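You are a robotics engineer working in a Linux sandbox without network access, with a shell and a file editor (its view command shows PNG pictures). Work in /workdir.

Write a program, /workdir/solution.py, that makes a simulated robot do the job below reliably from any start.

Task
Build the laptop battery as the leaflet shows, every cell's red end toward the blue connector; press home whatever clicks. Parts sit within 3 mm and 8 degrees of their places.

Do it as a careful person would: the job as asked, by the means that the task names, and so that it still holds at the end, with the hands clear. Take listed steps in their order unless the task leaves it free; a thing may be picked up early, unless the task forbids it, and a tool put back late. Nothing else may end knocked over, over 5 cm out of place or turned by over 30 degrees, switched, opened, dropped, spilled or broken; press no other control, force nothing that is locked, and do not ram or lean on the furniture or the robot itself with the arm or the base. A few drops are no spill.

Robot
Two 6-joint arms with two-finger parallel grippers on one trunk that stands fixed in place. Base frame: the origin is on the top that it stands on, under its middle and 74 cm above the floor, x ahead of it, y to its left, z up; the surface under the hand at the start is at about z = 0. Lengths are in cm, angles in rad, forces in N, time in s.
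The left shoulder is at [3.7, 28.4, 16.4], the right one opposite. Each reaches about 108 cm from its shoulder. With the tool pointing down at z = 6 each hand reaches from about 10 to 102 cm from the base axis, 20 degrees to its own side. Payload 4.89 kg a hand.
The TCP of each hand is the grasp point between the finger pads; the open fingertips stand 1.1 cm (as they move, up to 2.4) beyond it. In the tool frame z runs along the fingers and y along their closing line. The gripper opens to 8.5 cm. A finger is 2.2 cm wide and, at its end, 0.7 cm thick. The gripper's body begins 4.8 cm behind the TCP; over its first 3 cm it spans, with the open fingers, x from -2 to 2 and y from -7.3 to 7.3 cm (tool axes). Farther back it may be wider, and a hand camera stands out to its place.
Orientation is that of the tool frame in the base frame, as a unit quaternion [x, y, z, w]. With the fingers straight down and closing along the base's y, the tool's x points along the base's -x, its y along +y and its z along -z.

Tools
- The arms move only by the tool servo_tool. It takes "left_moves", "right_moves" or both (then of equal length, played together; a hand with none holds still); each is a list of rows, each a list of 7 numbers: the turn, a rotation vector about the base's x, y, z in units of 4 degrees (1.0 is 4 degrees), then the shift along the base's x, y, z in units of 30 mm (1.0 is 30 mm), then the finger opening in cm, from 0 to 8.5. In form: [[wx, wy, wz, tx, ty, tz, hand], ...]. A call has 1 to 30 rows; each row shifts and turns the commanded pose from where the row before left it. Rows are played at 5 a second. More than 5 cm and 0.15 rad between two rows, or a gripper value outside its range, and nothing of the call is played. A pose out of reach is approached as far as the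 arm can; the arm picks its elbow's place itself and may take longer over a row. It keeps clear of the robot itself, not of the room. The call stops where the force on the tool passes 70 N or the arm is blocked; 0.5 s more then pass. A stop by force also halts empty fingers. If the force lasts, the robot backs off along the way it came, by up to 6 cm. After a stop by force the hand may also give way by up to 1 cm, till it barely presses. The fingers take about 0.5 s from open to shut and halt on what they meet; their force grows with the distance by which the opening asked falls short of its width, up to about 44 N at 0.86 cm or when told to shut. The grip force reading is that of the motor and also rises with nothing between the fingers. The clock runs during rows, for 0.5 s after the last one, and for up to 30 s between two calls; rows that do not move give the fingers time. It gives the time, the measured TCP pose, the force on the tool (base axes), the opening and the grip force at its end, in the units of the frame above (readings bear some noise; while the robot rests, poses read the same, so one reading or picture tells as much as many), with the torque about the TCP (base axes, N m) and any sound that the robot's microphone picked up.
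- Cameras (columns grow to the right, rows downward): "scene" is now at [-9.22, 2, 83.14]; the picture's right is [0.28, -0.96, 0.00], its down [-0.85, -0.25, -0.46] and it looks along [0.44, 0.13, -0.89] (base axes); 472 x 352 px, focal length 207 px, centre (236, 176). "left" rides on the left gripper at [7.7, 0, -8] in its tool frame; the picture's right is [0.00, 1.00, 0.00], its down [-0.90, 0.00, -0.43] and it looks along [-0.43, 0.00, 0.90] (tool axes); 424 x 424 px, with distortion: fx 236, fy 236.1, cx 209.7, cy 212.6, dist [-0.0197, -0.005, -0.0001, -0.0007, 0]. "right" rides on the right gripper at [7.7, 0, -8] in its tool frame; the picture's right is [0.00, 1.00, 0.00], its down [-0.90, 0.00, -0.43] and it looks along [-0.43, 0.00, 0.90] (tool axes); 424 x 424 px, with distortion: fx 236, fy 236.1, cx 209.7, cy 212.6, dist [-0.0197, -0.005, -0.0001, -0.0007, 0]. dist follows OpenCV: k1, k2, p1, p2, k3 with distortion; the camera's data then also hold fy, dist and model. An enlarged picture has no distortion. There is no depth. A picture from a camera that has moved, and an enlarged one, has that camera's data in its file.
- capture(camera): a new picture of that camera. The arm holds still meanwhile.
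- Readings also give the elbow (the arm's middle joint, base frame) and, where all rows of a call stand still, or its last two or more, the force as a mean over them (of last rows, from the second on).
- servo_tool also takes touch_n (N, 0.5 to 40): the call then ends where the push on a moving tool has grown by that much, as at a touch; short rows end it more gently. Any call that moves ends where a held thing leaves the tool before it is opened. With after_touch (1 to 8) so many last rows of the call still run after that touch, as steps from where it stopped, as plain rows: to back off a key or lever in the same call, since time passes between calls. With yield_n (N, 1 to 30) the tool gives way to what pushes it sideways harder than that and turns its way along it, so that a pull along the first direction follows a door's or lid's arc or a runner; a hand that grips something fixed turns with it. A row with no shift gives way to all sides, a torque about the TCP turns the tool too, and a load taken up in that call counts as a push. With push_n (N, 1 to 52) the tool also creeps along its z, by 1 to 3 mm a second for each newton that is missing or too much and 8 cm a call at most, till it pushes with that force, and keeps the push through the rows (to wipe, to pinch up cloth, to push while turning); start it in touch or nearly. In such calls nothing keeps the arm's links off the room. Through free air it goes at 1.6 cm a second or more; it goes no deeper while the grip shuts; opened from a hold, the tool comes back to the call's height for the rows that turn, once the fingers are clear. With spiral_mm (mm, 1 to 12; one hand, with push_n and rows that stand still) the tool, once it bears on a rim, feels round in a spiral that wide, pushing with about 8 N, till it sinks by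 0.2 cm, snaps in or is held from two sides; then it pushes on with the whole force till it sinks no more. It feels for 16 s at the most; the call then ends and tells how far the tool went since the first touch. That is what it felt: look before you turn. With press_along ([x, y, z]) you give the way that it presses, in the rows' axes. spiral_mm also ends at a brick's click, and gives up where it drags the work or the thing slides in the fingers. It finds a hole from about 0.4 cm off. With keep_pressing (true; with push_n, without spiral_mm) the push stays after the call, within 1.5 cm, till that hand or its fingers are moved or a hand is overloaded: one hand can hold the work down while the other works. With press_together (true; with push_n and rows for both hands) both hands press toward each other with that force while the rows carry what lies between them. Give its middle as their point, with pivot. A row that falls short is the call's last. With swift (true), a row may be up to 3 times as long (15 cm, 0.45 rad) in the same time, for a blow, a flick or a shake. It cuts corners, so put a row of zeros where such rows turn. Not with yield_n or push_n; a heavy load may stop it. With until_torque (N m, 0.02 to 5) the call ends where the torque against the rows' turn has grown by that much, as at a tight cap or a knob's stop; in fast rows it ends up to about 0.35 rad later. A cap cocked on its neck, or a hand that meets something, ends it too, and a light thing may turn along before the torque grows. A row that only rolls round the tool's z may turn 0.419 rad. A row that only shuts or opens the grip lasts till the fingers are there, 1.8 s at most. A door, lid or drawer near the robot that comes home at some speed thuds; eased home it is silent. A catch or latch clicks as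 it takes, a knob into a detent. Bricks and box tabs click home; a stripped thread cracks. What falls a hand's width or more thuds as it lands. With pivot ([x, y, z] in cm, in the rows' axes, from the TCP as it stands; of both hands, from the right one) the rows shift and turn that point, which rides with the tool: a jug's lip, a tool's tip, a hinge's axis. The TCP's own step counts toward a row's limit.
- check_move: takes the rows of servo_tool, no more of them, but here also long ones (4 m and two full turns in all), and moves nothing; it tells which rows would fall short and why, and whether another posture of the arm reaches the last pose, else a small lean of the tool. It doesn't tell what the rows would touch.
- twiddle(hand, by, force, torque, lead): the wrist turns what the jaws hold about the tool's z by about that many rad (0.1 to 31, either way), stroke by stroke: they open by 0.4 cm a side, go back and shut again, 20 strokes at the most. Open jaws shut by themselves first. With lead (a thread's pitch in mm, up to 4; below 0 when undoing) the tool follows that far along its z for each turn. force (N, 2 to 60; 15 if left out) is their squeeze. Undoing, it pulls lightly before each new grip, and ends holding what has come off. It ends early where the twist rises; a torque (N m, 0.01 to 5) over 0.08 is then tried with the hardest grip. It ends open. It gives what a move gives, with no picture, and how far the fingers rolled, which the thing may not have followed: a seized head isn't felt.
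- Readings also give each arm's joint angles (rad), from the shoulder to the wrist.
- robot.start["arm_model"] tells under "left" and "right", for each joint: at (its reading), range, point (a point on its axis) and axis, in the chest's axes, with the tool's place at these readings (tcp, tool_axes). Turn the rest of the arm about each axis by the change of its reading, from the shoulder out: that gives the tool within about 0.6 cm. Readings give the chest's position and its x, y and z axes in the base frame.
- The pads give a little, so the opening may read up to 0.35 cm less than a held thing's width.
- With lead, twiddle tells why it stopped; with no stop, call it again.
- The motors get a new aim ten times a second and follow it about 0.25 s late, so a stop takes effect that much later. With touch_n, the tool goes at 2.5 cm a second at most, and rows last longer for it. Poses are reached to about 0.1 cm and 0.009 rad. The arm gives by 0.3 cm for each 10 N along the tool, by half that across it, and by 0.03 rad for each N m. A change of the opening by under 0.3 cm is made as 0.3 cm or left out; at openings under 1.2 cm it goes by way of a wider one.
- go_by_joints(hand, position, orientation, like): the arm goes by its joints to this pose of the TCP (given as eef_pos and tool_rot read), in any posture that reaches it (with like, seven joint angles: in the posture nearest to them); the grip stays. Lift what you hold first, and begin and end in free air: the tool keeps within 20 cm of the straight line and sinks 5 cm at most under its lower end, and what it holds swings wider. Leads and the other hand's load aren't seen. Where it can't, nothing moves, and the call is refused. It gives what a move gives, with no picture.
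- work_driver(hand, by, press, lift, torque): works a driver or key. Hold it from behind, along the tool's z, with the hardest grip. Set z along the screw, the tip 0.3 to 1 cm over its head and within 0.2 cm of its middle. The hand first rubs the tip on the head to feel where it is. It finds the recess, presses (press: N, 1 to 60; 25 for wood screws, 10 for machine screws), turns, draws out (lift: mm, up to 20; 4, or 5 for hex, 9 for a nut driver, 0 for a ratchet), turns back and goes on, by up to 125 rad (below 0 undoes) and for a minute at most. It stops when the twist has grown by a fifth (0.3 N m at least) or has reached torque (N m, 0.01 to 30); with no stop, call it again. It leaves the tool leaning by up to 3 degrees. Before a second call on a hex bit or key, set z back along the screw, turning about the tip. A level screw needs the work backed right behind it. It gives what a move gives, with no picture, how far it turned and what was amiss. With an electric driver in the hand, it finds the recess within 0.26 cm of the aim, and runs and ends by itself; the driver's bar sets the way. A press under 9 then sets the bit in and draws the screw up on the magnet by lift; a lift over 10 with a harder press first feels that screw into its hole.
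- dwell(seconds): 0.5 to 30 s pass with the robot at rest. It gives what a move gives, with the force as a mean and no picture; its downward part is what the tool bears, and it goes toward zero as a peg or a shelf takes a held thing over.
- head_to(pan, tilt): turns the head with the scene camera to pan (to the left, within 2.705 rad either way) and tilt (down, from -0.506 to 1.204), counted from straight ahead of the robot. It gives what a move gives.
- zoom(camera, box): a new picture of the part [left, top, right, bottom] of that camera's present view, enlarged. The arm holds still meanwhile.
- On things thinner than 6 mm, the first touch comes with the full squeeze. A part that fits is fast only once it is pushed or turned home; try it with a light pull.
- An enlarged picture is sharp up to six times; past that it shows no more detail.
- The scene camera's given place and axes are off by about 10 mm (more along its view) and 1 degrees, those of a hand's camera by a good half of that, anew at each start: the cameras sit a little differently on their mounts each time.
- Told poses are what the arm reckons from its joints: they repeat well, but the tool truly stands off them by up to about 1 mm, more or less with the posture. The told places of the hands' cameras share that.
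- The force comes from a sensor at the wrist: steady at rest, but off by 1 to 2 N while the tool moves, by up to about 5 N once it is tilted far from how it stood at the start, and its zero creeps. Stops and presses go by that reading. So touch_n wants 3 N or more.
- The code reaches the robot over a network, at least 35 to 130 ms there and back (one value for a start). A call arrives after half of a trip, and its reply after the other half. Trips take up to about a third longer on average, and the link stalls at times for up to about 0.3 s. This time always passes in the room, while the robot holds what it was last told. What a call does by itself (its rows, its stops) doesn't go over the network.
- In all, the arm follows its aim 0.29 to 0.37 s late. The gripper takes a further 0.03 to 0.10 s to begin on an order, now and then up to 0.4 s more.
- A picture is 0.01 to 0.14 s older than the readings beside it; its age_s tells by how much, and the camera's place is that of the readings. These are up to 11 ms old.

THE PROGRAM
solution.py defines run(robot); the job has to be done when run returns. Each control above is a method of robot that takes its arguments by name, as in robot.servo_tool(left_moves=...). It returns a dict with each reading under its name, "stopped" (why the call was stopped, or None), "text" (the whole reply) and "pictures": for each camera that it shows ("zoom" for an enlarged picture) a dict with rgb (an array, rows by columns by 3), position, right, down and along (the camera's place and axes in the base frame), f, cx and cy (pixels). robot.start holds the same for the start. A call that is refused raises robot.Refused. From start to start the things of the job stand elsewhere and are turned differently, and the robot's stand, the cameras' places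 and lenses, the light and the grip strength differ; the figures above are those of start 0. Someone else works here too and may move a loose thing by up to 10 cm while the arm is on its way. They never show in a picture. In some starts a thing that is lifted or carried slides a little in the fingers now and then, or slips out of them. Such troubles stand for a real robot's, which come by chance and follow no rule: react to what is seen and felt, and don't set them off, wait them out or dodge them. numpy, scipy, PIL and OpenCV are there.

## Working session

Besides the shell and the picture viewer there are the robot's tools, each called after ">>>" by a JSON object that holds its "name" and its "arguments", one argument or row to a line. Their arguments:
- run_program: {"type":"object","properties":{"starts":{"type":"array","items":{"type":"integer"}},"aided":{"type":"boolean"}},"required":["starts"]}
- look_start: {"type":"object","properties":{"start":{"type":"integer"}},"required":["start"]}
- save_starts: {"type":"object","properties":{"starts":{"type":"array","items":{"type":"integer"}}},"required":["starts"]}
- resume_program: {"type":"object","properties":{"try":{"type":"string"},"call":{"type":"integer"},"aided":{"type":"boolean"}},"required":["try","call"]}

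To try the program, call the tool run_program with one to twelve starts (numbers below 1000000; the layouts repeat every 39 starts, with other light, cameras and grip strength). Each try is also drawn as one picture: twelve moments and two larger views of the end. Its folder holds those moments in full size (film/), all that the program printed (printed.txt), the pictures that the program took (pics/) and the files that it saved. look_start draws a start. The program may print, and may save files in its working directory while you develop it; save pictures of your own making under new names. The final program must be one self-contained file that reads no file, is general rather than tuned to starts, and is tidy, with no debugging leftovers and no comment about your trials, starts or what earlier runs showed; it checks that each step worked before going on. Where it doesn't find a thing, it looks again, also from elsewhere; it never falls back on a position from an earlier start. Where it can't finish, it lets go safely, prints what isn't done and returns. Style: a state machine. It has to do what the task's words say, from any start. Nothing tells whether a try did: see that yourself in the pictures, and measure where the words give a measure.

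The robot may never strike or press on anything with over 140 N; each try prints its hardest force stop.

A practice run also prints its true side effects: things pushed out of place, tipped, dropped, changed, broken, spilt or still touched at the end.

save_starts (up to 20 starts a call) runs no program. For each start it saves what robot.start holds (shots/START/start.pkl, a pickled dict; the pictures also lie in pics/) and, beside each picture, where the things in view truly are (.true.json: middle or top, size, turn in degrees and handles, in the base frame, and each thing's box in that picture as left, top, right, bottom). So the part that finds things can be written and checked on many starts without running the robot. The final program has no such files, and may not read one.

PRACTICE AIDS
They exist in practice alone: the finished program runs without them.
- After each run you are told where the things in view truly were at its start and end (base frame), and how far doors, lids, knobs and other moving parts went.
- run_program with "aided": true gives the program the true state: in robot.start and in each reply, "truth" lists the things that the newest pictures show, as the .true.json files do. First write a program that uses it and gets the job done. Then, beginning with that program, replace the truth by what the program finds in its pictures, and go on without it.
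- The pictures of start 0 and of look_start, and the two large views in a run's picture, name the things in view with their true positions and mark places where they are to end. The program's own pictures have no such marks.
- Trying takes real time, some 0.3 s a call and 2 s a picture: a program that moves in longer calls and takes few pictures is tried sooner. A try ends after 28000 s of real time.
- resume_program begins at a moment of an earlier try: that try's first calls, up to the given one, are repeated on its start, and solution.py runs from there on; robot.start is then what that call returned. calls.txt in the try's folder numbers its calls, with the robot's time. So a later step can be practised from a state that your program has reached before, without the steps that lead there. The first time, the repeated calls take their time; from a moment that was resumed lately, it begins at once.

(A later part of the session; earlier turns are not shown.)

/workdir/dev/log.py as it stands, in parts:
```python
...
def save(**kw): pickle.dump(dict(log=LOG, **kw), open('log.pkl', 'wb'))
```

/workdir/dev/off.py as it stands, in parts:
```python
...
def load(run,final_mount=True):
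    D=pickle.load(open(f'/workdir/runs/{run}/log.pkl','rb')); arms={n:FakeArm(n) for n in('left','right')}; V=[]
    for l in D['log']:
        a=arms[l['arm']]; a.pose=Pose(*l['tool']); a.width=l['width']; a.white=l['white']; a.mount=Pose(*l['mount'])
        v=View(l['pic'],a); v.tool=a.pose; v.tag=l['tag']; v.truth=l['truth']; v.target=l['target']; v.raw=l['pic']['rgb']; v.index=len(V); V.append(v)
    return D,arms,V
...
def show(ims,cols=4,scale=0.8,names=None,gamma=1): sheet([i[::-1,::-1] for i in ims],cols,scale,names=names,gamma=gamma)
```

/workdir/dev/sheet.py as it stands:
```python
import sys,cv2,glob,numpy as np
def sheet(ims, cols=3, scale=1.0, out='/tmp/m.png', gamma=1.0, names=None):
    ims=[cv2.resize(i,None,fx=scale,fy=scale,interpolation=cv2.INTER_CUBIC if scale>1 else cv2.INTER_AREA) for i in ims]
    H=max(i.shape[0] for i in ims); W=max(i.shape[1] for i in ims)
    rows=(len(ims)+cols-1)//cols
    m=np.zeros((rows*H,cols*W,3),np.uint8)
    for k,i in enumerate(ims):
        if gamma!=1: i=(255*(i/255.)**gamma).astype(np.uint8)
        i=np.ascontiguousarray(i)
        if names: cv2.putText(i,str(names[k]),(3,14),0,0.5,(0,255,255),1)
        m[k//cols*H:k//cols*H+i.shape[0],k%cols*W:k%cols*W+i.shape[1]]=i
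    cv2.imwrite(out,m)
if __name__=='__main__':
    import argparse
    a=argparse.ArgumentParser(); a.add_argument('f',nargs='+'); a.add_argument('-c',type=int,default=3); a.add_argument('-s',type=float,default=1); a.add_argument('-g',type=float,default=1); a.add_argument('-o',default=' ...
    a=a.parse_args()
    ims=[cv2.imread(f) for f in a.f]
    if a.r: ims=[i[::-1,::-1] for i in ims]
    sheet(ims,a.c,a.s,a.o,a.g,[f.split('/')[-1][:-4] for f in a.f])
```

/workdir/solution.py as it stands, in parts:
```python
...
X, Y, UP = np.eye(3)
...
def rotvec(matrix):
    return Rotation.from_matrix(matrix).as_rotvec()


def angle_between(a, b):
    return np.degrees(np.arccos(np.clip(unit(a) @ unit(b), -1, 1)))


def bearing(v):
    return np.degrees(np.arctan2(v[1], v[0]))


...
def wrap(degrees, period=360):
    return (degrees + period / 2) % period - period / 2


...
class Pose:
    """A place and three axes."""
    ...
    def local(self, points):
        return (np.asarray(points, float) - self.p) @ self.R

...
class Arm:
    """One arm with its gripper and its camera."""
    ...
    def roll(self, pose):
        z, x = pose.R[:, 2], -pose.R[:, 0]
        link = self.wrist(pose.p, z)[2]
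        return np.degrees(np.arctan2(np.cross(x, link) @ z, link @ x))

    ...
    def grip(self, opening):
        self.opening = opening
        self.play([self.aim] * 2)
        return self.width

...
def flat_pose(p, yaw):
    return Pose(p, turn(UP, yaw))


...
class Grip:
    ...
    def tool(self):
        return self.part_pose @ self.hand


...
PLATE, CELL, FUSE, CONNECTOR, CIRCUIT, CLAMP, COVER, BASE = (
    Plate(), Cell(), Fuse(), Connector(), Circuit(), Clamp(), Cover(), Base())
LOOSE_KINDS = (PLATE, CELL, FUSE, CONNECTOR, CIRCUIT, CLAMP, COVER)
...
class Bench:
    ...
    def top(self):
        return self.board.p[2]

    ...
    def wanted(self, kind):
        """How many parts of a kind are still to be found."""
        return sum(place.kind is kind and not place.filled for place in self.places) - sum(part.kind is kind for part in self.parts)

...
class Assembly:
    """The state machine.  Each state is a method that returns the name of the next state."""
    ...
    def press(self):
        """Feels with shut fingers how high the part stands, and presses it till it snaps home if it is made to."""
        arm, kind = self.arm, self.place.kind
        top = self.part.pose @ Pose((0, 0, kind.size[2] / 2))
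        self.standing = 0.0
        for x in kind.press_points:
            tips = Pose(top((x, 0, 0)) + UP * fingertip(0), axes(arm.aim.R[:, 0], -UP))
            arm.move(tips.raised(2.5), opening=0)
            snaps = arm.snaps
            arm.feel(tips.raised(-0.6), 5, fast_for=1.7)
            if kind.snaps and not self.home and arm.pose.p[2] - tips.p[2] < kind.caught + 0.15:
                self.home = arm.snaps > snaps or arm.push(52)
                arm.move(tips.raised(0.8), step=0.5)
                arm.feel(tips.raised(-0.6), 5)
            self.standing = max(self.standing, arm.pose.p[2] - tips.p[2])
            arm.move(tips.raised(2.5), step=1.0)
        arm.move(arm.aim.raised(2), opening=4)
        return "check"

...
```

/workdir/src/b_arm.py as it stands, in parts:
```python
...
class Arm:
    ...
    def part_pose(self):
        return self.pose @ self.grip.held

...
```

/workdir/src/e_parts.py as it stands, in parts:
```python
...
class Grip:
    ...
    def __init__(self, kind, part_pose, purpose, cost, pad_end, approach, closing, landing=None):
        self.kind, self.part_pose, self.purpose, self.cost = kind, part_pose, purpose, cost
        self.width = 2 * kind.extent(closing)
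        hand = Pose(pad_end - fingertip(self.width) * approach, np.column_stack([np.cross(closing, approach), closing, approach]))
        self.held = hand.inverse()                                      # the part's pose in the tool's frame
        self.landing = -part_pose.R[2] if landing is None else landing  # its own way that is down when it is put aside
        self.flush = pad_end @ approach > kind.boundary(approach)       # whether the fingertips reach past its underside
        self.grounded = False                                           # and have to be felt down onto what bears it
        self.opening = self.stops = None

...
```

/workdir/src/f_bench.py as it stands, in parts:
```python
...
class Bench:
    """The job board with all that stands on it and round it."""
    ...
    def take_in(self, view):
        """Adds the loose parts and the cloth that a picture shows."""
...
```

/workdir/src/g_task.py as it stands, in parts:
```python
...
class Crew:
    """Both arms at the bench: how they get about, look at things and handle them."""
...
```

```bash
cd /workdir && sed -n 331,730p src/g_task.py
```

```text
                self.setbacks += 1
                state = "end" if self.setbacks > self.SETBACKS + 4 else "leave" if self.setbacks > self.SETBACKS else "recover"
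        missing = [str(place) for place in (self.bench.places if self.bench else leaflet_steps()) if not place.filled]
        print("Not done: " + "; ".join(missing) if missing else "The battery is built.")

    # getting to know the bench

    def survey(self):
        """Finds the lower shell by the red plus signs on its floor."""
        for middle in (10, -5, 25):
            for arm in self.arms:
                arm.move(arm.aim.raised(max(0, 38 - arm.aim.p[2])), self.post(arm, middle))
            for arm, view in [(arm, arm.snap()) for arm in self.arms]:
                dark = view.blobs(view.value < 0.4 * np.percentile(view.value, 85), 1.8)
                for spot in sorted((m for m, area, _ in dark if 50 < area < 400 and 12 < m[0] < 58), key=lambda m: m[0]):
                    shell = find_crosses(arm.snap(spot, 31), 1.0 + FLOOR)[0]
                    if shell is not None:
                        self.bench = Bench(shell)
                        return "calibrate"
        print("The lower shell is nowhere to be seen.")
        return "leave"

    def calibrate(self):
        """Finds how each camera sits on its hand, from the plus signs seen from several ways, and makes the arms agree."""
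        bench = self.bench
        near = bearing(-bench.shell.R[:, 1])
        for arm in self.arms:
            if arm.calibrated:
                continue
            self.make_way(arm, bench.shell.p)
            target, sightings, solids = bench.shell(CROSSES.mean(axis=0) - X), [], self.solids(arm)
            for swing, zenith, distance, off, aside in self.CALIBRATION_VIEWS:
                goal = viewpoint(target + aside * bench.shell.R[:, 0], distance, zenith, near + swing, off)
                stops = arm.clearance(goal, OPEN, solids) > 0.8 and arm.route(goal, solids)
                if stops:
                    arm.move(*stops, opening=OPEN)
                    view = arm.snap(target, 22)
                    sightings.append((view, find_crosses(view, bench.top + FLOOR, bench.shell)[1]))
            if sum(len(crosses) >= 4 for _, crosses in sightings) < 4:
                raise Trouble("too few views of the plus signs")
            shell, error = solve_mount(arm, sightings, bench.shell)
            if error > 0.06:
                arm.mount = Pose((0, 0, 0))
                raise Trouble("the views of the plus signs disagree")
            if self.other(arm).calibrated:
                arm.offset = bench.shell.p - shell.p
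                arm.snap()
            else:
                bench.board = bench.shell = shell
            arm.calibrated = True
        return "take_stock"

    def take_stock(self):
        """Finds the leaflet, which the arms must not touch, and the loose parts."""
        bench, arm = self.bench, self.right
        self.make_way(arm, bench.shell.p)
        views = []
        for u in (-8, 7):
            self.go(arm, Pose(bench.board((u, 1, 27)), turn(UP, bearing(bench.board.R[:, 1])) @ turn(Y, -8) @ DOWN))
            views.append(arm.snap())
        leaflet = find_leaflet(*views, leaflet_pose(bench.board((2, 17, -1)), bearing(bench.board.R[:, 0])))
        if leaflet is not None:
            bench.leaflet, bench.leaflet_width = leaflet, LEAFLET_SIZE[0] + 1
        bench.take_in(arm.snap(bench.board((23, -3, 1)), 19))
        self.to_post(arm)
        for arm, u in product((self.right, self.left), (10, 37)):
            bench.take_in(arm.snap(bench.board((-arm.side * u, 3, 0)), 44))
        return "choose"

    def search(self):
        """Looks over the bench, stretch by stretch, till all parts of the wanted kind have shown."""
        bench, kind = self.bench, self.place.kind
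        slants = ((8, 180), (30, 240), (30, 120))
        stretches = [bench.board((u, v, 0)) for u in (0, 22, -22, 44, -44) for v in (-6, 14, -22)]
        looks = []
        if self.lost is not None:
            stretches.sort(key=lambda stretch: np.linalg.norm(stretch - self.lost))
            looks, self.lost = [(slant, self.lost) for slant in slants], None
        for (zenith, azimuth), target in looks + list(product(slants, stretches)):
            arm = self.left if bench.board.local(target)[0] < -13 else self.right
            self.make_way(arm, target)
            if self.look(arm, target, 30, zenith, azimuth):
                bench.take_in(arm.snap(target, 28))
            if bench.wanted(kind) <= 0:
                return "choose"
        if bench.rejected:
            bench.rejected = []
            return "choose"
        print("A %s is nowhere to be found." % kind.name)
        return "leave"

    # getting hold of a part

    def choose(self):
        """Takes the leaflet's next open place and a part for it."""
        bench = self.bench
        place = self.place = next((place for place in bench.places if not place.filled), None)
        if place is None:
            return "leave"
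        if place.upright:
            return "inspect"
        if place.tries == 0:
            place.snaps_before = self.left.snaps + self.right.snaps
        place.tries += 1
        if place.tries > self.TRIES:
            print("The %s could not be put in." % place)
            return "leave"
        if bench.wanted(place.kind) > 0:
            return "search"
        self.part = min((part for part in bench.parts if part.kind is place.kind),
                        key=lambda part: (part.failures, not bench.over_shell(part.pose.p, 3), part.pose.cm_from(bench.shell)))
        return "examine"

    def examine(self):
        """Measures the part from close by, and chooses the hand and the grip."""
        bench, part, kind = self.bench, self.part, self.part.kind
        on_left = part.pose.p[1] - bench.board.p[1] > (-14 if kind is CELL else 14)
        for self.arm in self.arms if on_left else self.arms[::-1]:
            if np.linalg.norm((part.pose.p - self.arm.base)[:2]) > 92:
                continue
            if not (kind is COVER and bench.over_shell(part.pose.p, 4)):
                self.sight_shell(self.arm)
            self.make_way(self.arm, part.pose.p)
            views = self.look_closely()
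            if not views:
                continue
            pose, support = kind.recognise(part, views, bench)
            if support < (0.36 if bench.over_shell(pose.p) else 0.45):
                print("The %s is not where it was expected." % kind.name)
                bench.strike_off(part)
                self.lost = part.pose.p
                return "choose"
            bench.update(part, self.find_mark(pose, views) if isinstance(kind, Block) else pose)
            for neighbour in bench.neighbours(part):
                if neighbour.kind in (CELL, COVER):
                    pose, support = neighbour.kind.measure(neighbour.pose, views)
                    neighbour.pose = pose if support > 0.5 else neighbour.pose
            place, seat = bench.place_of(part)
            if place and not part.pressed and kind is self.place.kind:
                place.snaps_before = self.place.snaps_before
                self.place, part.pose = place, seat
                return "press"
            fitting = kind is self.place.kind and bench.sighted
            self.grip = self.plan_grip(kind.grips(part.pose, self.place) if fitting else kind.moving_grips(part.pose), part, part.failures)
            if self.grip:
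                return "pick"
        return "clear_way"

    def clear_way(self):
        """No grip has room: takes another part first, or moves a neighbour away, or drags this one into the open."""
        part = self.part
        part.failures += 1
        if part.failures == 1 or part.kind is not self.place.kind:
            return "choose"
        neighbours = [other for other in self.bench.neighbours(part) if other.kind not in (PLATE, CIRCUIT)]
        if neighbours and part.failures % 2 == 0:
            self.part = min(neighbours, key=lambda other: (other.failures, other.pose.cm_from(part.pose)))
            return "examine"
        return "drag" if part.proven else "choose"

    def drag(self):
        """Draws the part along under the shut fingertips: into its seat if it is nearly there, else into the open."""
        bench, part, kind = self.bench, self.part, self.part.kind
        self.arm = arm = self.left if part.pose.p[1] - bench.board.p[1] > 14 else self.right
        self.make_way(arm, part.pose.p)
        things = self.things(arm, part) + self.bases
        walls = things + ([] if bench.over_board(part.pose.p) else bench.floor()[1:])
        body, seat = part.pose(kind.points), bench.place_of(part)[1]
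        way = max((3 * turn(UP, degrees) @ X for degrees in range(0, 360, 20)),
                  key=lambda way: sum(min(wall.distance(body + share * way).min() for wall in walls) for share in (0.1, 0.3, 1)))
        way = way if seat is None else (seat.p - part.pose.p) * (1, 1, 0)
        top = part.pose.p + UP * kind.boundary(part.pose.R[2])
        options = [shut_tips(top, turn(UP, degrees) @ X) for degrees in range(0, 360, 15)]
        options = [(min(0.4, *(arm.clearance(tips.raised(0.1).shifted(share * way), 0, walls) for share in (0, 0.5, 1))), tips) for tips in options]
        for room, tips in sorted(options, key=lambda option: abs(arm.roll(option[1])) / 600 - option[0]):
            stops = room > 0.03 and arm.route(tips.raised(2.5), self.solids(arm), 0, then=[tips, tips.shifted(way)])
            if stops:
                arm.move(*stops, opening=0)
                self.height_under(tips)
                bench.sighted = bench.sighted and not bench.over_shell(top, 5)
                part.pose, part.proven, part.pressed = part.pose.shifted(way / 2), False, False
                arm.play(arm.sweep(arm.aim, arm.aim.shifted(way), step=0.25), push_n=4)
                arm.aim = arm.pose
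                arm.move(arm.aim.raised(HOVER), step=1.0)
                break
        return "choose"

    def pick(self):
        """Takes the part, from where it lies or from the other hand."""
        arm, part, grip = self.arm, self.part, self.grip
        giver = self.other(arm)
        arm.move(*grip.stops, opening=grip.opening)
        self.aim_again(grip)
        part.failures += 1
        self.take(grip)
        part.failures -= 1
        part.pressed, arm.grip = False, grip
        if giver.grip:
            opening, giver.grip = giver.grip.opening, None
            giver.set_fingers(opening)
            giver.move(giver.aim.shifted(-2 * giver.aim.R[:, 2]), step=0.5)
            giver.move(giver.aim.shifted(-6 * giver.aim.R[:, 2]), step=1.5)
            self.to_post(giver)
        else:
            self.bench.sighted = self.bench.sighted and not self.bench.over_shell(part.pose.p, 1)
            if arm.feel(arm.aim.raised(1.2), 18, step=0.3):
                self.let_go(arm, grip.opening)
                raise Trouble("the %s is caught" % part.kind.name)
            arm.move(arm.aim.raised(1.8), step=1.0)
        return {"fit": "insert", "pass": "hand_over"}.get(grip.purpose, "set_aside")

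    def hand_over(self):
        """Holds a slab that lay flat out to the other hand, which is to take it by its top."""
        giver, taker, bench, part, kind = self.arm, self.other(self.arm), self.bench, self.part, self.part.kind
        toward = giver.side * bench.board.R[:, 0]
        approach = turn(np.cross(toward, UP), 52) @ -UP
        solids, options = self.solids(giver) + self.bases, []
        for (u, v), sign in product(Bench.CLEARINGS, (1, -1)):
            tool = Pose((0, 0, 0), axes(sign * bench.board.R[:, 1], approach))
            tool = tool.shifted(bench.board((u, v, 4.6)) - tool(giver.grip.held.p))
            takes = [grip.tool for grip in kind.fitting_grips(top_up(tool @ giver.grip.held), self.place)]
            if giver.clearance(tool, giver.width, solids, giver.load) > 1 and any(taker.clearance(t, 6, solids) > 1.5 for t in takes):
                options.append((tool.cm_from(giver.aim) / 15 + abs(giver.roll(tool)) / 90 + abs(u - 14) / 10, tool))
        options.sort(key=lambda option: option[0])
        stops = next(filter(None, (self.low_route(giver, tool) for _, tool in options[2 * part.failures:] or options)), None)
        part.failures += 1
        if stops is None:
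            raise Trouble("no room to hand the %s over" % kind.name)
        giver.move(*stops, step=2.5)
        part.pose = top_up(giver.part_pose)
        self.to_post(taker)
        self.arm, views = taker, []
        for swing in (-25, 25):
            if self.look(taker, part.pose.p, 19, 60, bearing(toward) + swing, 30, views):
                views.append(taker.snap(part.pose.p, kind.field))
        part.pose, support = fit(kind, part.pose, views, vec(0.3, 0.2, 0.3, 6, 5, 2), giver.pose.R, 0.5)
        self.grip = self.plan_grip(kind.fitting_grips(part.pose, self.place), part) if support > 0.3 else None
        if self.grip is None:
            raise Trouble("the other hand cannot take the %s" % kind.name)
        part.failures -= 1
        return "pick"

    def set_aside(self):
        """Puts the part down on a clear stretch of the board, rolled over if the grip is for that."""
        arm, bench, kind, grip = self.arm, self.bench, self.part.kind, self.arm.grip
        along = max(np.eye(3), key=lambda axis: (abs(axis @ grip.landing) < 0.75) * (axis @ kind.size))
        resting, floor, things = axes(along, -grip.landing).T, bench.floor(), self.things(arm) + self.bases
        options = []
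        for (u, v), yaw in product(Bench.CLEARINGS, range(0, 360, 45)):
            pose = bench.board @ Pose((u, v, kind.extent(grip.landing)), turn(UP, yaw) @ resting)
            if arm.side * (pose.p[1] - bench.board.p[1]) > -14 and all(map(bench.over_board, pose(corners(kind.size + 1)))):
                room = min(solid.distance(pose(kind.points)).min() for solid in things)
                askew = abs(np.sin(np.radians(yaw)))
                cost = pose.cm_from(arm.pose) / 25 + abs(arm.roll(grip.tool_at(pose))) / 90 + 2 * askew - min(room, 4)
                options += [(cost, grip.tool_at(pose))] * (room > 0.8)
        for _, tool in sorted(options, key=lambda option: option[0])[:60]:
            if arm.clearance(tool, grip.opening, things) > 0.6 and arm.clearance(tool.raised(0.3), grip.width, floor) > 0.1:
                stops = self.low_route(arm, tool.raised(3), then=[tool])
                if stops:
                    arm.move(*stops, step=2.5)
                    self.put_down(arm, 3.4)
                    return "examine" if kind is self.place.kind and grip.purpose == "roll" else "choose"
        self.put_down(arm, arm.part_pose.p[2] - bench.ground(arm.part_pose.p))
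        raise Trouble("no room to put the %s aside" % kind.name)

    # putting it in

    def insert(self):
        """Carries the part to its place and lowers it in by feel."""
        arm, bench, part, kind = self.arm, self.bench, self.part, self.part.kind
        for _ in range(2):
            self.sight_shell(arm)
            seat = (self.seat_for(arm.grip) or [None])[0]
            stops = seat and self.low_route(arm, arm.grip.tool_at(seat).raised(kind.entry + 1.2), kind.size[0] < 10)
            if not stops:
                raise Trouble("no way to the place of the %s" % kind.name)
            arm.move(*stops, step=2.5)
            self.check_hold()
            bench.sighted = False
            if self.feel_in(seat):
                part.pose = seat
                self.let_go(arm, arm.grip.width + kind.release)
                return "press"
            arm.move(arm.aim.raised(2), step=1.0)
            if kind is COVER:
                break
        part.failures += 1
        raise Trouble("the %s does not go in" % kind.name)

    def press(self):
        """Feels with shut fingers how high the part stands, and presses it home where it is made to snap or sits tight."""
        arm, part, kind = self.arm, self.part, self.part.kind
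        across = part.pose.R @ np.cross(kind.closing, UP)
        self.heights = []
        for x in kind.press_points:
            top = part.pose((x, 0, kind.size[2] / 2))
            tips = min((shut_tips(top, sign * across) for sign in (1, -1)), key=lambda tips: abs(arm.roll(tips) - arm.roll(arm.aim) / 2))
            self.go(arm, tips.raised(2.5), 0)
            self.bench.sighted = False
            height = self.height_under(tips)
            force = 52 if kind.snaps and not self.snapped else 20 if height > 0.12 else 0
            if force and -0.4 < height < kind.caught + 0.25:
                arm.push(force, tips.p[2] - 0.4)
                height = self.height_under(tips)
            self.heights.append(height)
            arm.move(tips.raised(2.5), step=1.0)
        part.pressed = True
        return "check"

    def check(self):
        """Judges whether the part is home: by its snap, by how high it stands, and by sight where it has play."""
        arm, bench, place, part, kind = self.arm, self.bench, self.place, self.part, self.part.kind
        home = all(abs(height) < 0.28 for height in self.heights)
        if kind.snaps:
            home = self.snapped
        elif home and kind is not CELL:
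            twin = bench.shell.inverse() @ part.pose
            self.sight_shell(arm)
            seat = bench.shell @ twin
            if not self.look(arm, seat.p, 19, 3, bearing(-bench.board.R[:, 1]), 60):
                raise Trouble("no view of the %s" % kind.name)
            part.pose, support = fit(kind, seat, [arm.snap(seat.p, kind.field)], vec(0.3, 0.2, 0.01, 0.5, 0.5, 3), seat.R, 0.4)
            home = support > 0.35 and np.all(np.abs(seat.local(part.pose.p)) < (0.4 if kind is PLATE else 0.24)) and part.pose.degrees_from(seat) < 6
        if home:
            place.filled = True
            bench.parts.remove(part)
        else:
            print("The %s is not home." % kind.name)
            part.proven = False
        return "choose"

    def inspect(self):
        """Looks along a contact plate in the shell to see whether it has come to lean."""
        self.arm = arm = self.right
        bench, plate = self.bench, self.place.upright.pop(0)
        self.sight_shell(arm)
        self.make_way(arm, bench.shell.p)
        seat = bench.seats(plate)[0]
        if self.look(arm, seat((0, -1.3, 0.5)), 17, 45, bearing(-bench.shell.R[:, 1]), 0):
            pose, support = STANDING_PLATE.measure(seat, [arm.snap(seat((0, -1.0, 0.6)), 5.5)])
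            if support > 0.4 and angle_between(pose.R[:, 2], UP) > 4.5 and plate.straightenings < 4:
                self.grip = self.plan_grip(PLATE.fitting_grips(pose, plate), plate)
                if self.grip:
                    plate.straightenings += 1
                    self.place.upright.insert(0, plate)
                    return "straighten"
        return "choose"

    def straighten(self):
        """Takes the leaning plate by its ends and sets it upright in its slot."""
        arm, bench, grip = self.arm, self.bench, self.grip
        seat = bench.seats(self.place.upright[0])[0]
        arm.move(*grip.stops, opening=grip.opening)
        bench.sighted = False
        self.take(grip)
        held = arm.pose @ grip.held
        goal = grip.tool_at(Pose(held.p + seat.R[:, 0] * -seat.local(held.p)[0], seat.R)).raised(0.04)
        arm.play(arm.sweep(arm.aim, goal, step=0.1, swing=2) + [goal] * 2, touch_n=12)
        self.let_go(arm, grip.width + PLATE.release)
        return "choose"

    # trouble and the end

    def recover(self):
        """Backs the hands off and sees what they still hold, so that the job can be taken up again from what is seen."""
        for arm in sorted(self.arms, key=lambda arm: arm.grip is not None):
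            arm.aim = arm.pose
            if arm.grip:
                arm.set_fingers(0)
                if not arm.has(arm.grip):
                    self.note_fall(arm.part_pose)
                    arm.grip = None
            if arm.station is None and arm.pose.p[2] < TRAVEL_HEIGHT + 3:
                if arm.grip is None:
                    arm.set_fingers(max(arm.opening, arm.width + 0.6))
                arm.feel(backed_off(arm.aim, 2.5), 20, step=0.4)
        if self.bench is None:
            return "survey"
        holder = next((arm for arm in self.arms if arm.grip), None)
        if holder:
            self.to_post(self.other(holder))
            self.arm = holder
            return "set_aside"
        return "choose" if self.place else "calibrate"

    def leave(self):
        """Puts down what is still held and takes both hands clear of the work."""
        if self.bench is not None:
            for arm in sorted(self.arms, key=lambda arm: (arm.grip is None, arm.station == "overhead")):
                if arm.grip:
                    self.put_down(arm, arm.part_pose.p[2] - self.bench.ground(arm.part_pose.p))
                self.to_post(arm)
        return "end"


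def run(robot):
    Assembly(robot).run()
```

```bash
cd /workdir && cat dev/log.py dev/trace.py dev/off.py dev/x_goon.py; cat /tmp/b.py; ls runs shots
```

```text
# ======== dev logging
import pickle, time
np.set_printoptions(precision=2, suppress=True, linewidth=220)
LOG = []; TAG = ['']; TRUTH = [[]]; NOW = [0]
_snap = Arm.snap
def snap(self, target=None, field=None):
    robot = self.robot; orig = robot.zoom; got = {}
    class P:
        def __getattr__(s, k): return getattr(robot, k)
        def zoom(s, **kw): got['r'] = orig(**kw); return got['r']
    self.robot = P()
    try: v = _snap(self, target, field)
    finally: self.robot = robot
    r = got['r']; TRUTH[0] = r.get('truth', []); pic = dict(r['pictures']['zoom'])
    v.index = len(LOG)
    LOG.append(dict(tag=TAG[0], arm=self.name, pic=pic, tool=(self.pose.p, self.pose.R), width=self.width, truth=TRUTH[0], target=target, bias=self.bias,
                    mount=(self.mount.p, self.mount.R), white=self.white))
    return v
Arm.snap = snap
def save(**kw): pickle.dump(dict(log=LOG, **kw), open('log.pkl', 'wb'))
import traceback, copy, sys, os
ASM=[None]; CALLS=[0]; T0=time.time()
KEY={'cell':'green battery','upper shell':'upper battery','lower shell':'lower battery'}
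def _near(kind,p):
    T=[t for t in TRUTH[0] if KEY.get(kind.name,kind.name) in t['name']]
    return min(T,key=lambda t:np.linalg.norm(np.array(t['centre'])-p)) if T else None
def _truth(kind,p):
    t=_near(kind,p)
    return 'T%s y%d t%d'%(t['centre'],t.get('yaw'),t.get('tilt')) if t else ''
FITS=[]; DEPTH=[0]
_fit=fit
def fit(kind,start,views,spread,frame=np.eye(3),reach=0.5):
    pose,s=_fit(kind,start,views,spread,frame,reach)
    FITS.append(dict(state=TAG[0],kind=kind.name,start=(start.p,start.R),views=[v.index for v in views],spread=spread,frame=frame,reach=reach,pose=(pose.p,pose.R),support=s))
    if not DEPTH[0]:
        d=frame.T@(pose.p-start.p); w=np.degrees(frame.T@rotvec(pose.R@start.R.T))
        print('   #%d %s v%s sup %.2f %s y%.1f t%.1f d%s w%s %s'%(len(FITS)-1,kind.name[-9:],[v.index for v in views],s,pose.p,bearing(pose.R[:,0]),angle_between(pose.R[:,2],UP),d,w.round(1),_truth(kind,pose.p)))
    return pose,s
def _quiet(cls,name,show):
    f=cls.__dict__[name]
    def g(self,*a,**k):
        DEPTH[0]+=1
        try: r=f(self,*a,**k)
        finally: DEPTH[0]-=1
        if not DEPTH[0]: show(self,r,a)
        return r
    setattr(cls,name,g)
for c in (Kind,*Kind.__subclasses__(),*Block.__subclasses__()):
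    if 'recognise' in c.__dict__:
        _quiet(c,'recognise',lambda s,r,a:print('   recognise %s v%s #%d sup %.2f %s y%.1f t%.1f R2%s %s'%(s.name[-9:],[v.index for v in a[1]],len(FITS)-1,r[1],r[0].p,bearing(r[0].R[:,0]),angle_between(r[0].R[:,2],UP),r[0].R[2],_truth(s,r[0].p))))
_quiet(Bench,'take_in',lambda s,r,a:print('   take_in v%d'%a[0].index,{k.name[-5:]:s.wanted(k) for k in LOOSE_KINDS if s.wanted(k)}))
_feel=Arm.feel
def feel(self,goal,*a,**k):
    r=_feel(self,goal,*a,**k); asm=ASM[0]
    gap=' gap %.2f'%((self.pose@asm.held).p[2]-(asm.bench.shell@asm.place.seat).p[2]) if TAG[0]=='insert' else ''
    if r or TAG[0]!='pick': print('   feel',a,'touch' if r else 'free','left',self.pose.p-goal.p,'F',self.force,'w',self.width,gap)
    return r
Arm.feel=feel
_push=Arm.push
def push(self,most):
    z=self.pose.p[2]; r=_push(self,most); print('   push',r,'F',self.force,'dz %.2f'%(self.pose.p[2]-z)); return r
Arm.push=push
_read=Arm.read
def read(self,reply):
    _read(self,reply); NOW[0]=reply.get('t',0)
    for l in reply['text'].split('\n'):
        if not l.startswith(('t:','left','right','chest','head','stops so far')) and 'as much as was asked' not in l: print('   !!',l[:200],'t=%.1f'%NOW[0],self.pose.p)
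Arm.read=read
_mount=solve_mount
def solve_mount(arm,sightings,shell):
    r=_mount(arm,sightings,shell); print('   mount',arm.name,[len(c) for _,c in sightings],'rms %.3f'%r[1],r[0].p,'y%.2f'%bearing(r[0].R[:,0])); return r
_plan=Assembly.plan_grip
def plan_grip(self):
    r=_plan(self); g=self.grip
    print('   plan',self.arm.name,'%s cost %.1f open %.2f roll %d z%s'%(g.purpose,g.cost,g.opening,self.arm.roll(g.tool),g.tool.R[:,2]) if r else None); return r
Assembly.plan_grip=plan_grip
_hold=Assembly.check_hold
def check_hold(self,*a):
    arm=self.arm; before=arm.pose@self.held; r=_hold(self,*a); t=_near(self.part.kind,before.p)
    if t: print('   HOLD %s truth-expected (tool axes) %s tilt %d; taken %s'%(self.part.kind.name[-9:],(np.array(t['centre'])-before.p)@arm.pose.R,t['tilt'],((arm.pose@self.held).p-before.p)@arm.pose.R))
    return r
Assembly.check_hold=check_hold
LAST={}
def verdict(asm):
    sh=[t for t in TRUTH[0] if 'lower battery' in t['name']]
    if not sh: return
    S=flat_pose(np.array(sh[0]['centre'])*(1,1,0)+(0,0,1),sh[0]['yaw'])
    for i,pl in enumerate(asm.bench.places):
        t=_near(pl.kind,S(pl.seat.p))
        if t and np.linalg.norm(S.local(t['centre'])-pl.seat.p)<1.5:
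            LAST[i]=(S.local(t['centre'])-pl.seat.p,wrap(t['yaw']-sh[0]['yaw'],360 if pl.kind.twins==(0,) else 180),t['tilt'])
_snap2=Arm.snap
def snap2(self,*a,**k):
    v=_snap2(self,*a,**k)
    if ASM[0].bench: verdict(ASM[0])
    return v
Arm.snap=snap2
def _state(name):
    f=getattr(Assembly,name)
    def g(self):
        TAG[0]=name
        if name not in('choose',): print('[%s] t=%.0f call=%d %s'%(name,NOW[0],CALLS[0],('%s %s'%(self.place.kind.name,self.place.seat.p[:2])) if self.place and name in('examine','search') else ''),flush=True)
        if name=='choose': checkpoint(self)
        r=f(self)
        if name=='take_stock':
            print('   leaflet',self.bench.leaflet.p,self.bench.leaflet_width,'clutter',[c.pose.p for c in self.bench.clutter])
            print('   '+'; '.join('%s %s %d'%(p.kind.name[-5:],p.pose.p.round(1),bearing(p.pose.R[:,0])) for p in self.bench.parts))
        return after(self,name,r)
    setattr(Assembly,name,g)
for n in STATES: _state(n)
def checkpoint(asm): pass
def after(asm,name,r): return r
START=int(os.getcwd().split('start')[-1]) if 'start' in os.getcwd() else -1
class Counted:
    def __init__(s,r): s._r=r
    def __getattr__(s,k):
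        f=getattr(s._r,k)
        if k in('start','Refused'): return f
        def g(*a,**kw): CALLS[0]+=1; return f(*a,**kw)
        return g
def run(robot):
    out=open('trace.txt','w'); real=sys.stdout
    class Tee:
        def write(s,x): out.write(x); out.flush()
        def flush(s): pass
    sys.stdout=Tee()
    try:
        asm=ASM[0]=Assembly(Counted(robot)); asm.run()
    except BaseException: print(traceback.format_exc())
    bad=[]
    for i,(d,y,t) in sorted(LAST.items()):
        k=asm.bench.places[i].kind; print('   FINAL',i,k.name,d,y,t)
        if np.linalg.norm(d)>0.25 or abs(y)>6 or t>6: bad.append('%d:%s%s y%d t%d'%(i,k.name[-5:],d.round(1),y,t))
    sys.stdout=real; out.close()
    save(fits=FITS)
    L=open('trace.txt').read().split('\n')
    notes=[l[:70] for l in L if l and not l.startswith(('[','   '))]
    print('real %.0f s | %d seen, off: %s | %d notes:'%(time.time()-T0,len(LAST),bad,len(notes)),' | '.join(notes[-4:]))
"""offline helpers: load logs as Views"""
import sys,pickle,glob
sys.path.insert(0,'/workdir/dev')
from sheet import sheet
for f in sorted(glob.glob('/workdir/src/*.py')): exec(compile(open(f).read(),f,'exec'))
np.set_printoptions(precision=2,suppress=True,linewidth=220)
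class FakeArm:
    def __init__(s,name): s.name=name; s.mount=Pose((0,0,0)); s.white=None
def load(run,final_mount=True):
    D=pickle.load(open(f'/workdir/runs/{run}/log.pkl','rb')); arms={n:FakeArm(n) for n in('left','right')}; V=[]
    for l in D['log']:
        a=arms[l['arm']]; a.pose=Pose(*l['tool']); a.width=l['width']; a.white=l['white']; a.mount=Pose(*l['mount'])
        v=View(l['pic'],a); v.tool=a.pose; v.tag=l['tag']; v.truth=l['truth']; v.target=l['target']; v.raw=l['pic']['rgb']; v.index=len(V); V.append(v)
    return D,arms,V
def draw(v,kind=None,pose=None,img=None,col=(0,255,255)):
    if img is None: img=np.ascontiguousarray(v.raw[:,:,::-1])
    if kind is not None:
        for pts,t,s in kind.outlines(v,pose):
            h=cv2.convexHull((v.project(pose(pts))*16).astype(np.int32)); cv2.polylines(img,[h],True,col,1,cv2.LINE_AA,4)
    return img
def show(ims,cols=4,scale=0.8,names=None,gamma=1): sheet([i[::-1,::-1] for i in ims],cols,scale,names=names,gamma=gamma)
# dev: skip a place that cannot be filled and go on
def after(asm,name,r):
    if r=='leave' and name in('choose','search') and asm.place is not None:
        print('SKIPPED',asm.place); asm.place.filled=True; asm.place.seat=asm.place.seat.raised(-30)
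        asm.bench.parts=[p for p in asm.bench.parts if p.kind is not asm.place.kind or p.failures<2]
        return 'choose'
    return r
Assembly.TRIES=7
exec(open('/workdir/dev/off.py').read())
st=pickle.load(open('/workdir/shots/12/start.pkl','rb'))
class R:
    start=st
    class Refused(Exception): pass
    def check_move(s,**k): return {'text':'every row is in reach'}
A=Assembly(R()); A.bench=Bench(flat_pose((34.8,10.5,1),-90)); A.bench.leaflet_width=43
for arm in (A.left,A.right):
  arm.aim=A.post(arm,10.5)
  for target in (vec(20.1,47.4,1.9),vec(26.5,47.6,1.9),vec(21.7,41.2,1.9),vec(17.5,41.5,1.9)):
    for zenith,leeway in((6,180),(35,60)):
        n=[0,0,0,0]
        for far in (1,1.4):
          for swing in range(-150,181,30):
            if abs(swing)>leeway: continue
            for steeper in (0,14):
              for off in (6,22):
                g=viewpoint(target,19*far,zenith+steeper,180+swing,off); n[0]+=1
                if arm.links(g) is None: continue
                n[1]+=1
                if arm.clearance(g,OPEN,A.bench.solids()+A.bases)>1.2:
                    n[2]+=1
                    n[3]+= arm.route(g,A.bench.solids()) is not None
        print(arm.name,target,zenith,n)
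runs:
002_start1
003_start0
004_start0
005_start0
006_start1
006_start2
006_start3
007_start0
008_start0
009_start0
010_start0
011_start0
012_start0
013_start0
014_start0
015_start0
016_start0
016_start12
016_start17
016_start4
017_start0
017_start12
017_start17
017_start4
018_start0
018_start12
018_start17
018_start5

shots:
0
1
10
11
12
13
14
15
16
17
18
19
2
3
4
5
6
7
8
9
```

```bash
cd /workdir && cat > build.sh <<'EOF'
#!/bin/bash
cd /workdir
if [ "$1" = final ]; then cat src/*.py > solution.py; else
( cat src/*.py dev/log.py dev/trace.py; for f in "$@"; do cat $f; done ) > solution.py; fi
python3 -c "import ast;ast.parse(open('/workdir/solution.py').read())" && (python3 -m pyflakes solution.py 2>/dev/null | head)
EOF
python3 - <<'EOF'
import re
s=open('/workdir/dev/log.py').read()
s=s.replace("bias=self.bias,","bias=self.bias, offset=self.offset,")
open('/workdir/dev/log.py','w').write(s)
s=open('/workdir/dev/off.py').read()
s=s.replace("s.white=None","s.white=None; s.offset=np.zeros(3)").replace("a.mount=Pose(*l['mount'])","a.mount=Pose(*l['mount']); a.offset=l.get('offset',np.zeros(3))")
open('/workdir/dev/off.py','w').write(s)
EOF
cat > dev/trace.py <<'EOF'
import traceback, copy, sys, os
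STATES='survey calibrate take_stock search choose examine clear_way drag pick hand_over set_aside insert press check inspect straighten recover leave'.split()
ASM=[None]; CALLS=[0]; T0=time.time()
KEY={'cell':'green battery','upper shell':'upper battery','lower shell':'lower battery'}
def _near(kind,p):
    T=[t for t in TRUTH[0] if KEY.get(kind.name,kind.name) in t['name']]
    return min(T,key=lambda t:np.linalg.norm(np.array(t['centre'])-p)) if T else None
def _truth(kind,p):
    t=_near(kind,p)
    return 'T%s y%d t%d'%(t['centre'],t.get('yaw'),t.get('tilt')) if t else ''
FITS=[]; DEPTH=[0]
_fit=fit
def fit(kind,start,views,spread,frame=np.eye(3),reach=0.5):
    pose,s=_fit(kind,start,views,spread,frame,reach)
    FITS.append(dict(state=TAG[0],kind=kind.name,start=(start.p,start.R),views=[v.index for v in views],spread=spread,frame=frame,reach=reach,pose=(pose.p,pose.R),support=s))
    if not DEPTH[0]:
        d=frame.T@(pose.p-start.p); w=np.degrees(frame.T@rotvec(pose.R@start.R.T))
        print('   #%d %s v%s sup %.2f %s y%.1f t%.1f d%s w%s %s'%(len(FITS)-1,kind.name[-9:],[v.index for v in views],s,pose.p,bearing(pose.R[:,0]),angle_between(pose.R[:,2],UP),d,w.round(1),_truth(kind,pose.p)))
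    return pose,s
def _quiet(cls,name,show):
    f=cls.__dict__[name]
    def g(self,*a,**k):
        DEPTH[0]+=1
        try: r=f(self,*a,**k)
        finally: DEPTH[0]-=1
        if not DEPTH[0]: show(self,r,a)
        return r
    setattr(cls,name,g)
def _showfit(word):
    return lambda s,r,a:print('   %s %s v%s #%d sup %.2f %s y%.1f t%.1f R2%s %s'%(word,s.name[-9:],[v.index for v in a[1]],len(FITS)-1,r[1],r[0].p,bearing(r[0].R[:,0]),angle_between(r[0].R[:,2],UP),r[0].R[2],_truth(s,r[0].p)))
_quiet(Kind,'recognise',_showfit('recognise'))
_quiet(StandingPlate,'measure',_showfit('standing'))
_quiet(Bench,'take_in',lambda s,r,a:print('   take_in v%d'%a[0].index,{k.name[-5:]:s.wanted(k) for k in LOOSE_KINDS if s.wanted(k)}))
_feel=Arm.feel
def feel(self,goal,*a,**k):
    r=_feel(self,goal,*a,**k); asm=ASM[0]
    gap=' in shell %s'%(asm.bench.shell@asm.place.seat).local(self.part_pose.p) if TAG[0]=='insert' and self.grip else ''
    if r or TAG[0]!='pick': print('   feel',a,'touch' if r else 'free','left',self.pose.p-goal.p,'F',self.force,'w',self.width,gap)
    return r
Arm.feel=feel
_push=Arm.push
def push(self,*a):
    z=self.pose.p[2]; n=self.snaps; _push(self,*a); print('   push snaps',self.snaps-n,'F',self.force,'dz %.2f'%(self.pose.p[2]-z))
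Arm.push=push
_read=Arm.read
def read(self,reply):
    _read(self,reply); NOW[0]=reply.get('t',0)
    for l in reply['text'].split('\n'):
        if not l.startswith(('t:','left','right','chest','head','stops so far')) and 'as much as was asked' not in l: print('   !!',l[:200],'t=%.1f'%NOW[0],self.pose.p)
Arm.read=read
_mount=solve_mount
def solve_mount(arm,sightings,shell):
    r=_mount(arm,sightings,shell); print('   mount',arm.name,[len(c) for _,c in sightings],'rms %.3f'%r[1],r[0].p,'y%.2f'%bearing(r[0].R[:,0])); return r
_plan=Crew.plan_grip
def plan_grip(self,*a):
    t=time.time(); g=_plan(self,*a)
    print('   plan',self.arm.name,'%s cost %.1f open %.2f roll %d z%s%s'%(g.purpose,g.cost,g.opening,self.arm.roll(g.tool),g.tool.R[:,2],' grounded'*bool(g.grounded)) if g else None,'%.1fs'%(time.time()-t)); return g
Crew.plan_grip=plan_grip
_hold=Crew.check_hold
def check_hold(self,*a):
    arm=self.arm; before=arm.part_pose; r=_hold(self,*a); t=_near(self.part.kind,before.p)
    if t: print('   HOLD %s truth-expected (tool axes) %s tilt %d; taken %s'%(self.part.kind.name[-9:],(np.array(t['centre'])-before.p)@arm.pose.R,t['tilt'],(arm.part_pose.p-before.p)@arm.pose.R))
    return r
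Crew.check_hold=check_hold
_take=Crew.take
def take(self,grip):
    try: _take(self,grip)
    finally: print('   take w %.2f (%.2f)'%(self.arm.width,grip.width),'F',self.arm.force)
Crew.take=take
LAST={}
def verdict(asm):
    sh=[t for t in TRUTH[0] if 'lower battery' in t['name']]
    if not sh: return
    S=flat_pose(np.array(sh[0]['centre'])*(1,1,0)+(0,0,1),sh[0]['yaw'])
    for i,pl in enumerate(asm.bench.places):
        t=_near(pl.kind,S(pl.seat.p))
        if t and np.linalg.norm(S.local(t['centre'])-pl.seat.p)<1.5:
            LAST[i]=(S.local(t['centre'])-pl.seat.p,wrap(t['yaw']-sh[0]['yaw'],360 if pl.kind.twins==(0,) else 180),t['tilt'])
_snap2=Arm.snap
def snap2(self,*a,**k):
    v=_snap2(self,*a,**k)
    if ASM[0].bench: verdict(ASM[0])
    return v
Arm.snap=snap2
def _state(name):
    f=getattr(Assembly,name)
    def g(self):
        TAG[0]=name
        if name not in('choose',): print('[%s] t=%.0f call=%d %s'%(name,NOW[0],CALLS[0],('%s %s'%(self.place.kind.name,self.place.seat.p[:2])) if self.place and name in('examine','search') else ''),flush=True)
        if name=='choose': checkpoint(self)
        try: r=f(self)
        except (Trouble,self.left.robot.Refused): raise
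        except Exception:
            print('EXC '+traceback.format_exc()[-900:].replace('\n','\n   ')); raise
        if name=='take_stock':
            print('   leaflet',self.bench.leaflet.p,self.bench.leaflet_width,'clutter',[c.pose.p for c in self.bench.clutter],'offset',self.right.offset)
            print('   '+'; '.join('%s %s %d'%(p.kind.name[-5:],p.pose.p.round(1),bearing(p.pose.R[:,0])) for p in self.bench.parts))
        if name=='press': print('   heights',np.array(self.heights),'snapped',self.snapped)
        return after(self,name,r)
    setattr(Assembly,name,g)
for n in STATES: _state(n)
def checkpoint(asm): pass
def after(asm,name,r): return r
START=int(os.getcwd().split('start')[-1]) if 'start' in os.getcwd() else -1
class Counted:
    def __init__(s,r): s._r=r
    def __getattr__(s,k):
        f=getattr(s._r,k)
        if k in('start','Refused'): return f
        def g(*a,**kw): CALLS[0]+=1; return f(*a,**kw)
        return g
def run(robot):
    out=open('trace.txt','w'); real=sys.stdout
    class Tee:
        def write(s,x): out.write(x); out.flush()
        def flush(s): pass
    sys.stdout=Tee()
    try:
        asm=ASM[0]=Assembly(Counted(robot)); asm.run()
    except BaseException: print(traceback.format_exc())
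    bad=[]
    for i,(d,y,t) in sorted(LAST.items()):
        k=asm.bench.places[i].kind; print('   FINAL',i,k.name,d,y,t)
        if np.linalg.norm(d)>0.25 or abs(y)>6 or (t>6 and k is not CELL): bad.append('%d:%s%s y%d t%d'%(i,k.name[-5:],d.round(1),y,t))
    sys.stdout=real; out.close()
    save(fits=FITS)
    L=open('trace.txt').read().split('\n')
    notes=[l[:70] for l in L if l and not l.startswith(('[','   '))]
    print('real %.0f s | %d seen, off: %s | %d notes:'%(time.time()-T0,len(LAST),bad,len(notes)),' | '.join(notes[-4:]))
EOF
./build.sh final; python3 -m pyflakes --version; python3 -m pylint --version; python3 -m flake8 --version; nproc; free -g
```

```text
2
               total        used        free      shared  buff/cache   available
Mem:               3           0           3           0           0           3
Swap:              0           0           0
python3.13: No module named pyflakes
python3.13: No module named pylint
python3.13: No module named flake8
```

```bash
cd /workdir && cat > dev/lint.py <<'EOF'
import ast,sys,builtins,symtable,glob,collections
src=''.join(open(f).read() for f in sorted(glob.glob('/workdir/src/*.py')))
tree=ast.parse(src); top=symtable.symtable(src,'s','exec')
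glob_def={s.get_name() for s in top.get_symbols() if s.is_assigned() or s.is_imported() or s.is_namespace()}
used=set()
def walk(t):
    for s in t.get_symbols():
        if s.is_referenced() and (s.is_global() or t is top):
            used.add(s.get_name())
            if s.get_name() not in glob_def and not hasattr(builtins,s.get_name()): print('undefined',s.get_name(),'in',t.get_name(),t.get_lineno())
        if t.get_type()=='function' and s.is_local() and s.is_assigned() and not s.is_referenced() and s.get_name()[0]!='_' and not any(c.lookup(s.get_name()).is_free() for c in t.get_children() if s.get_name() in c.get_identifiers()): print('unused local',s.get_name(),t.get_name())
    for c in t.get_children(): walk(c)
walk(top)
print('unused globals',sorted(glob_def-used-{'run'}))
defs=set(); loads=collections.defaultdict(list)
for n in ast.walk(tree):
    if isinstance(n,ast.ClassDef):
        for b in n.body:
            if isinstance(b,ast.FunctionDef): defs.add(b.name)
            if isinstance(b,ast.Assign):
                for m in ast.walk(b):
                    if isinstance(m,ast.Name) and isinstance(m.ctx,ast.Store): defs.add(m.id)
    if isinstance(n,ast.Attribute):
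        if isinstance(n.ctx,ast.Store): defs.add(n.attr)
        elif not (isinstance(n.value,ast.Name) and n.value.id in('np','cv2','Rotation')): loads[n.attr].append(n.lineno)
names={n.id for n in ast.walk(tree) if isinstance(n,ast.Name) and isinstance(n.ctx,ast.Load)}|{n.value for n in ast.walk(tree) if isinstance(n,ast.Constant) and isinstance(n.value,str)}
print('attrs not defined',sorted(set(loads)-defs))
print('attrs never used',sorted(d for d in defs-set(loads)-names if not d.startswith('__')))
print('lines',len(src.splitlines()),'longest',max(map(len,src.splitlines())))
EOF
sed -i 's#(python3 -m pyflakes solution.py 2>/dev/null | head)#python3 dev/lint.py | grep -v "^attrs not"#' build.sh; python3 dev/lint.py
```

```text
unused local at misses
unused local pose misses
unused local drawn find_leaflet
unused local y domes
unused local body spot
unused local least patches
unused local middles candidates
unused local middle spot
unused local heading spot
undefined self in top 1291
unused local twist look_closely
unused globals []
attrs not defined ['Refused', 'T', 'all', 'append', 'as_matrix', 'as_rotvec', 'astype', 'check_move', 'get', 'items', 'join', 'max', 'mean', 'min', 'norm', 'pop', 'remove', 'reshape', 'round', 'servo_tool', 'shape', 'solve', 'sort', 'splitlines', 'start', 'startswith', 'sum', 'values', 'vertices', 'x', 'zoom']
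attrs never used []
lines 2133 longest 149
```

```bash
cd /workdir && sed -i '/unused local/d' dev/lint.py && sed -i "s/if s.get_name() not in glob_def and/if s.get_name()!='self' and s.get_name() not in glob_def and/" dev/lint.py && cat > /tmp/t1.py <<'EOF'
exec(open('/workdir/dev/off.py').read())
import time
KEY={'cell':'green battery','upper shell':'upper battery','lower shell':'lower battery'}
def truth_shell(V):
    for v in V:
        for t in v.truth:
            if 'lower battery' in t['name']: return flat_pose(np.array(t['centre'])*(1,1,0)+(0,0,1),t['yaw'])
for run in sys.argv[1:]:
    D,arms,V=load(run)
    S=truth_shell(V); b=Bench(S); b.leaflet_width=43
    allT={}
    for v in V:
        if v.tag in('take_stock',):
            for t in v.truth: allT[t['name']+str(np.round(t['centre']))]=t
    vs=[v for v in V if v.tag=='take_stock'][2:]
    t0=time.time()
    for v in vs: b.take_in(v)
    print(run,len(vs),'%.1fs'%(time.time()-t0),{k.name:b.wanted(k) for k in LOOSE_KINDS if b.wanted(k)},'clutter',len(b.clutter))
    for p in b.parts:
        T=[t for t in allT.values() if KEY.get(p.kind.name,p.kind.name) in t['name']]
        t=min(T,key=lambda t:np.linalg.norm(np.array(t['centre'])-p.pose.p)) if T else None
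        d=np.linalg.norm(np.array(t['centre'])-p.pose.p) if t else 99
        if d>0.6: print('    ',p.kind.name,p.pose.p,'%.1f'%d)
EOF
python3 /tmp/t1.py 018_start0 018_start5 018_start12 018_start17 017_start4
```

```text
018_start0 5 0.6s {} clutter 1
018_start5 5 0.7s {} clutter 1
     cell [21.69 41.23  0.77] 1.2
018_start12 5 0.6s {} clutter 1
     cell [47.81 42.43  0.88] 1.1
018_start17 5 0.5s {} clutter 1
     connector [45.05  7.48  0.6 ] 0.7
     protection board [21.94  6.08  1.95] 0.6
     cell [43.14 32.06  0.82] 1.1
017_start4 5 0.6s {'connector': 1} clutter 1
     cell [46.76 31.47  1.87] 0.7
```

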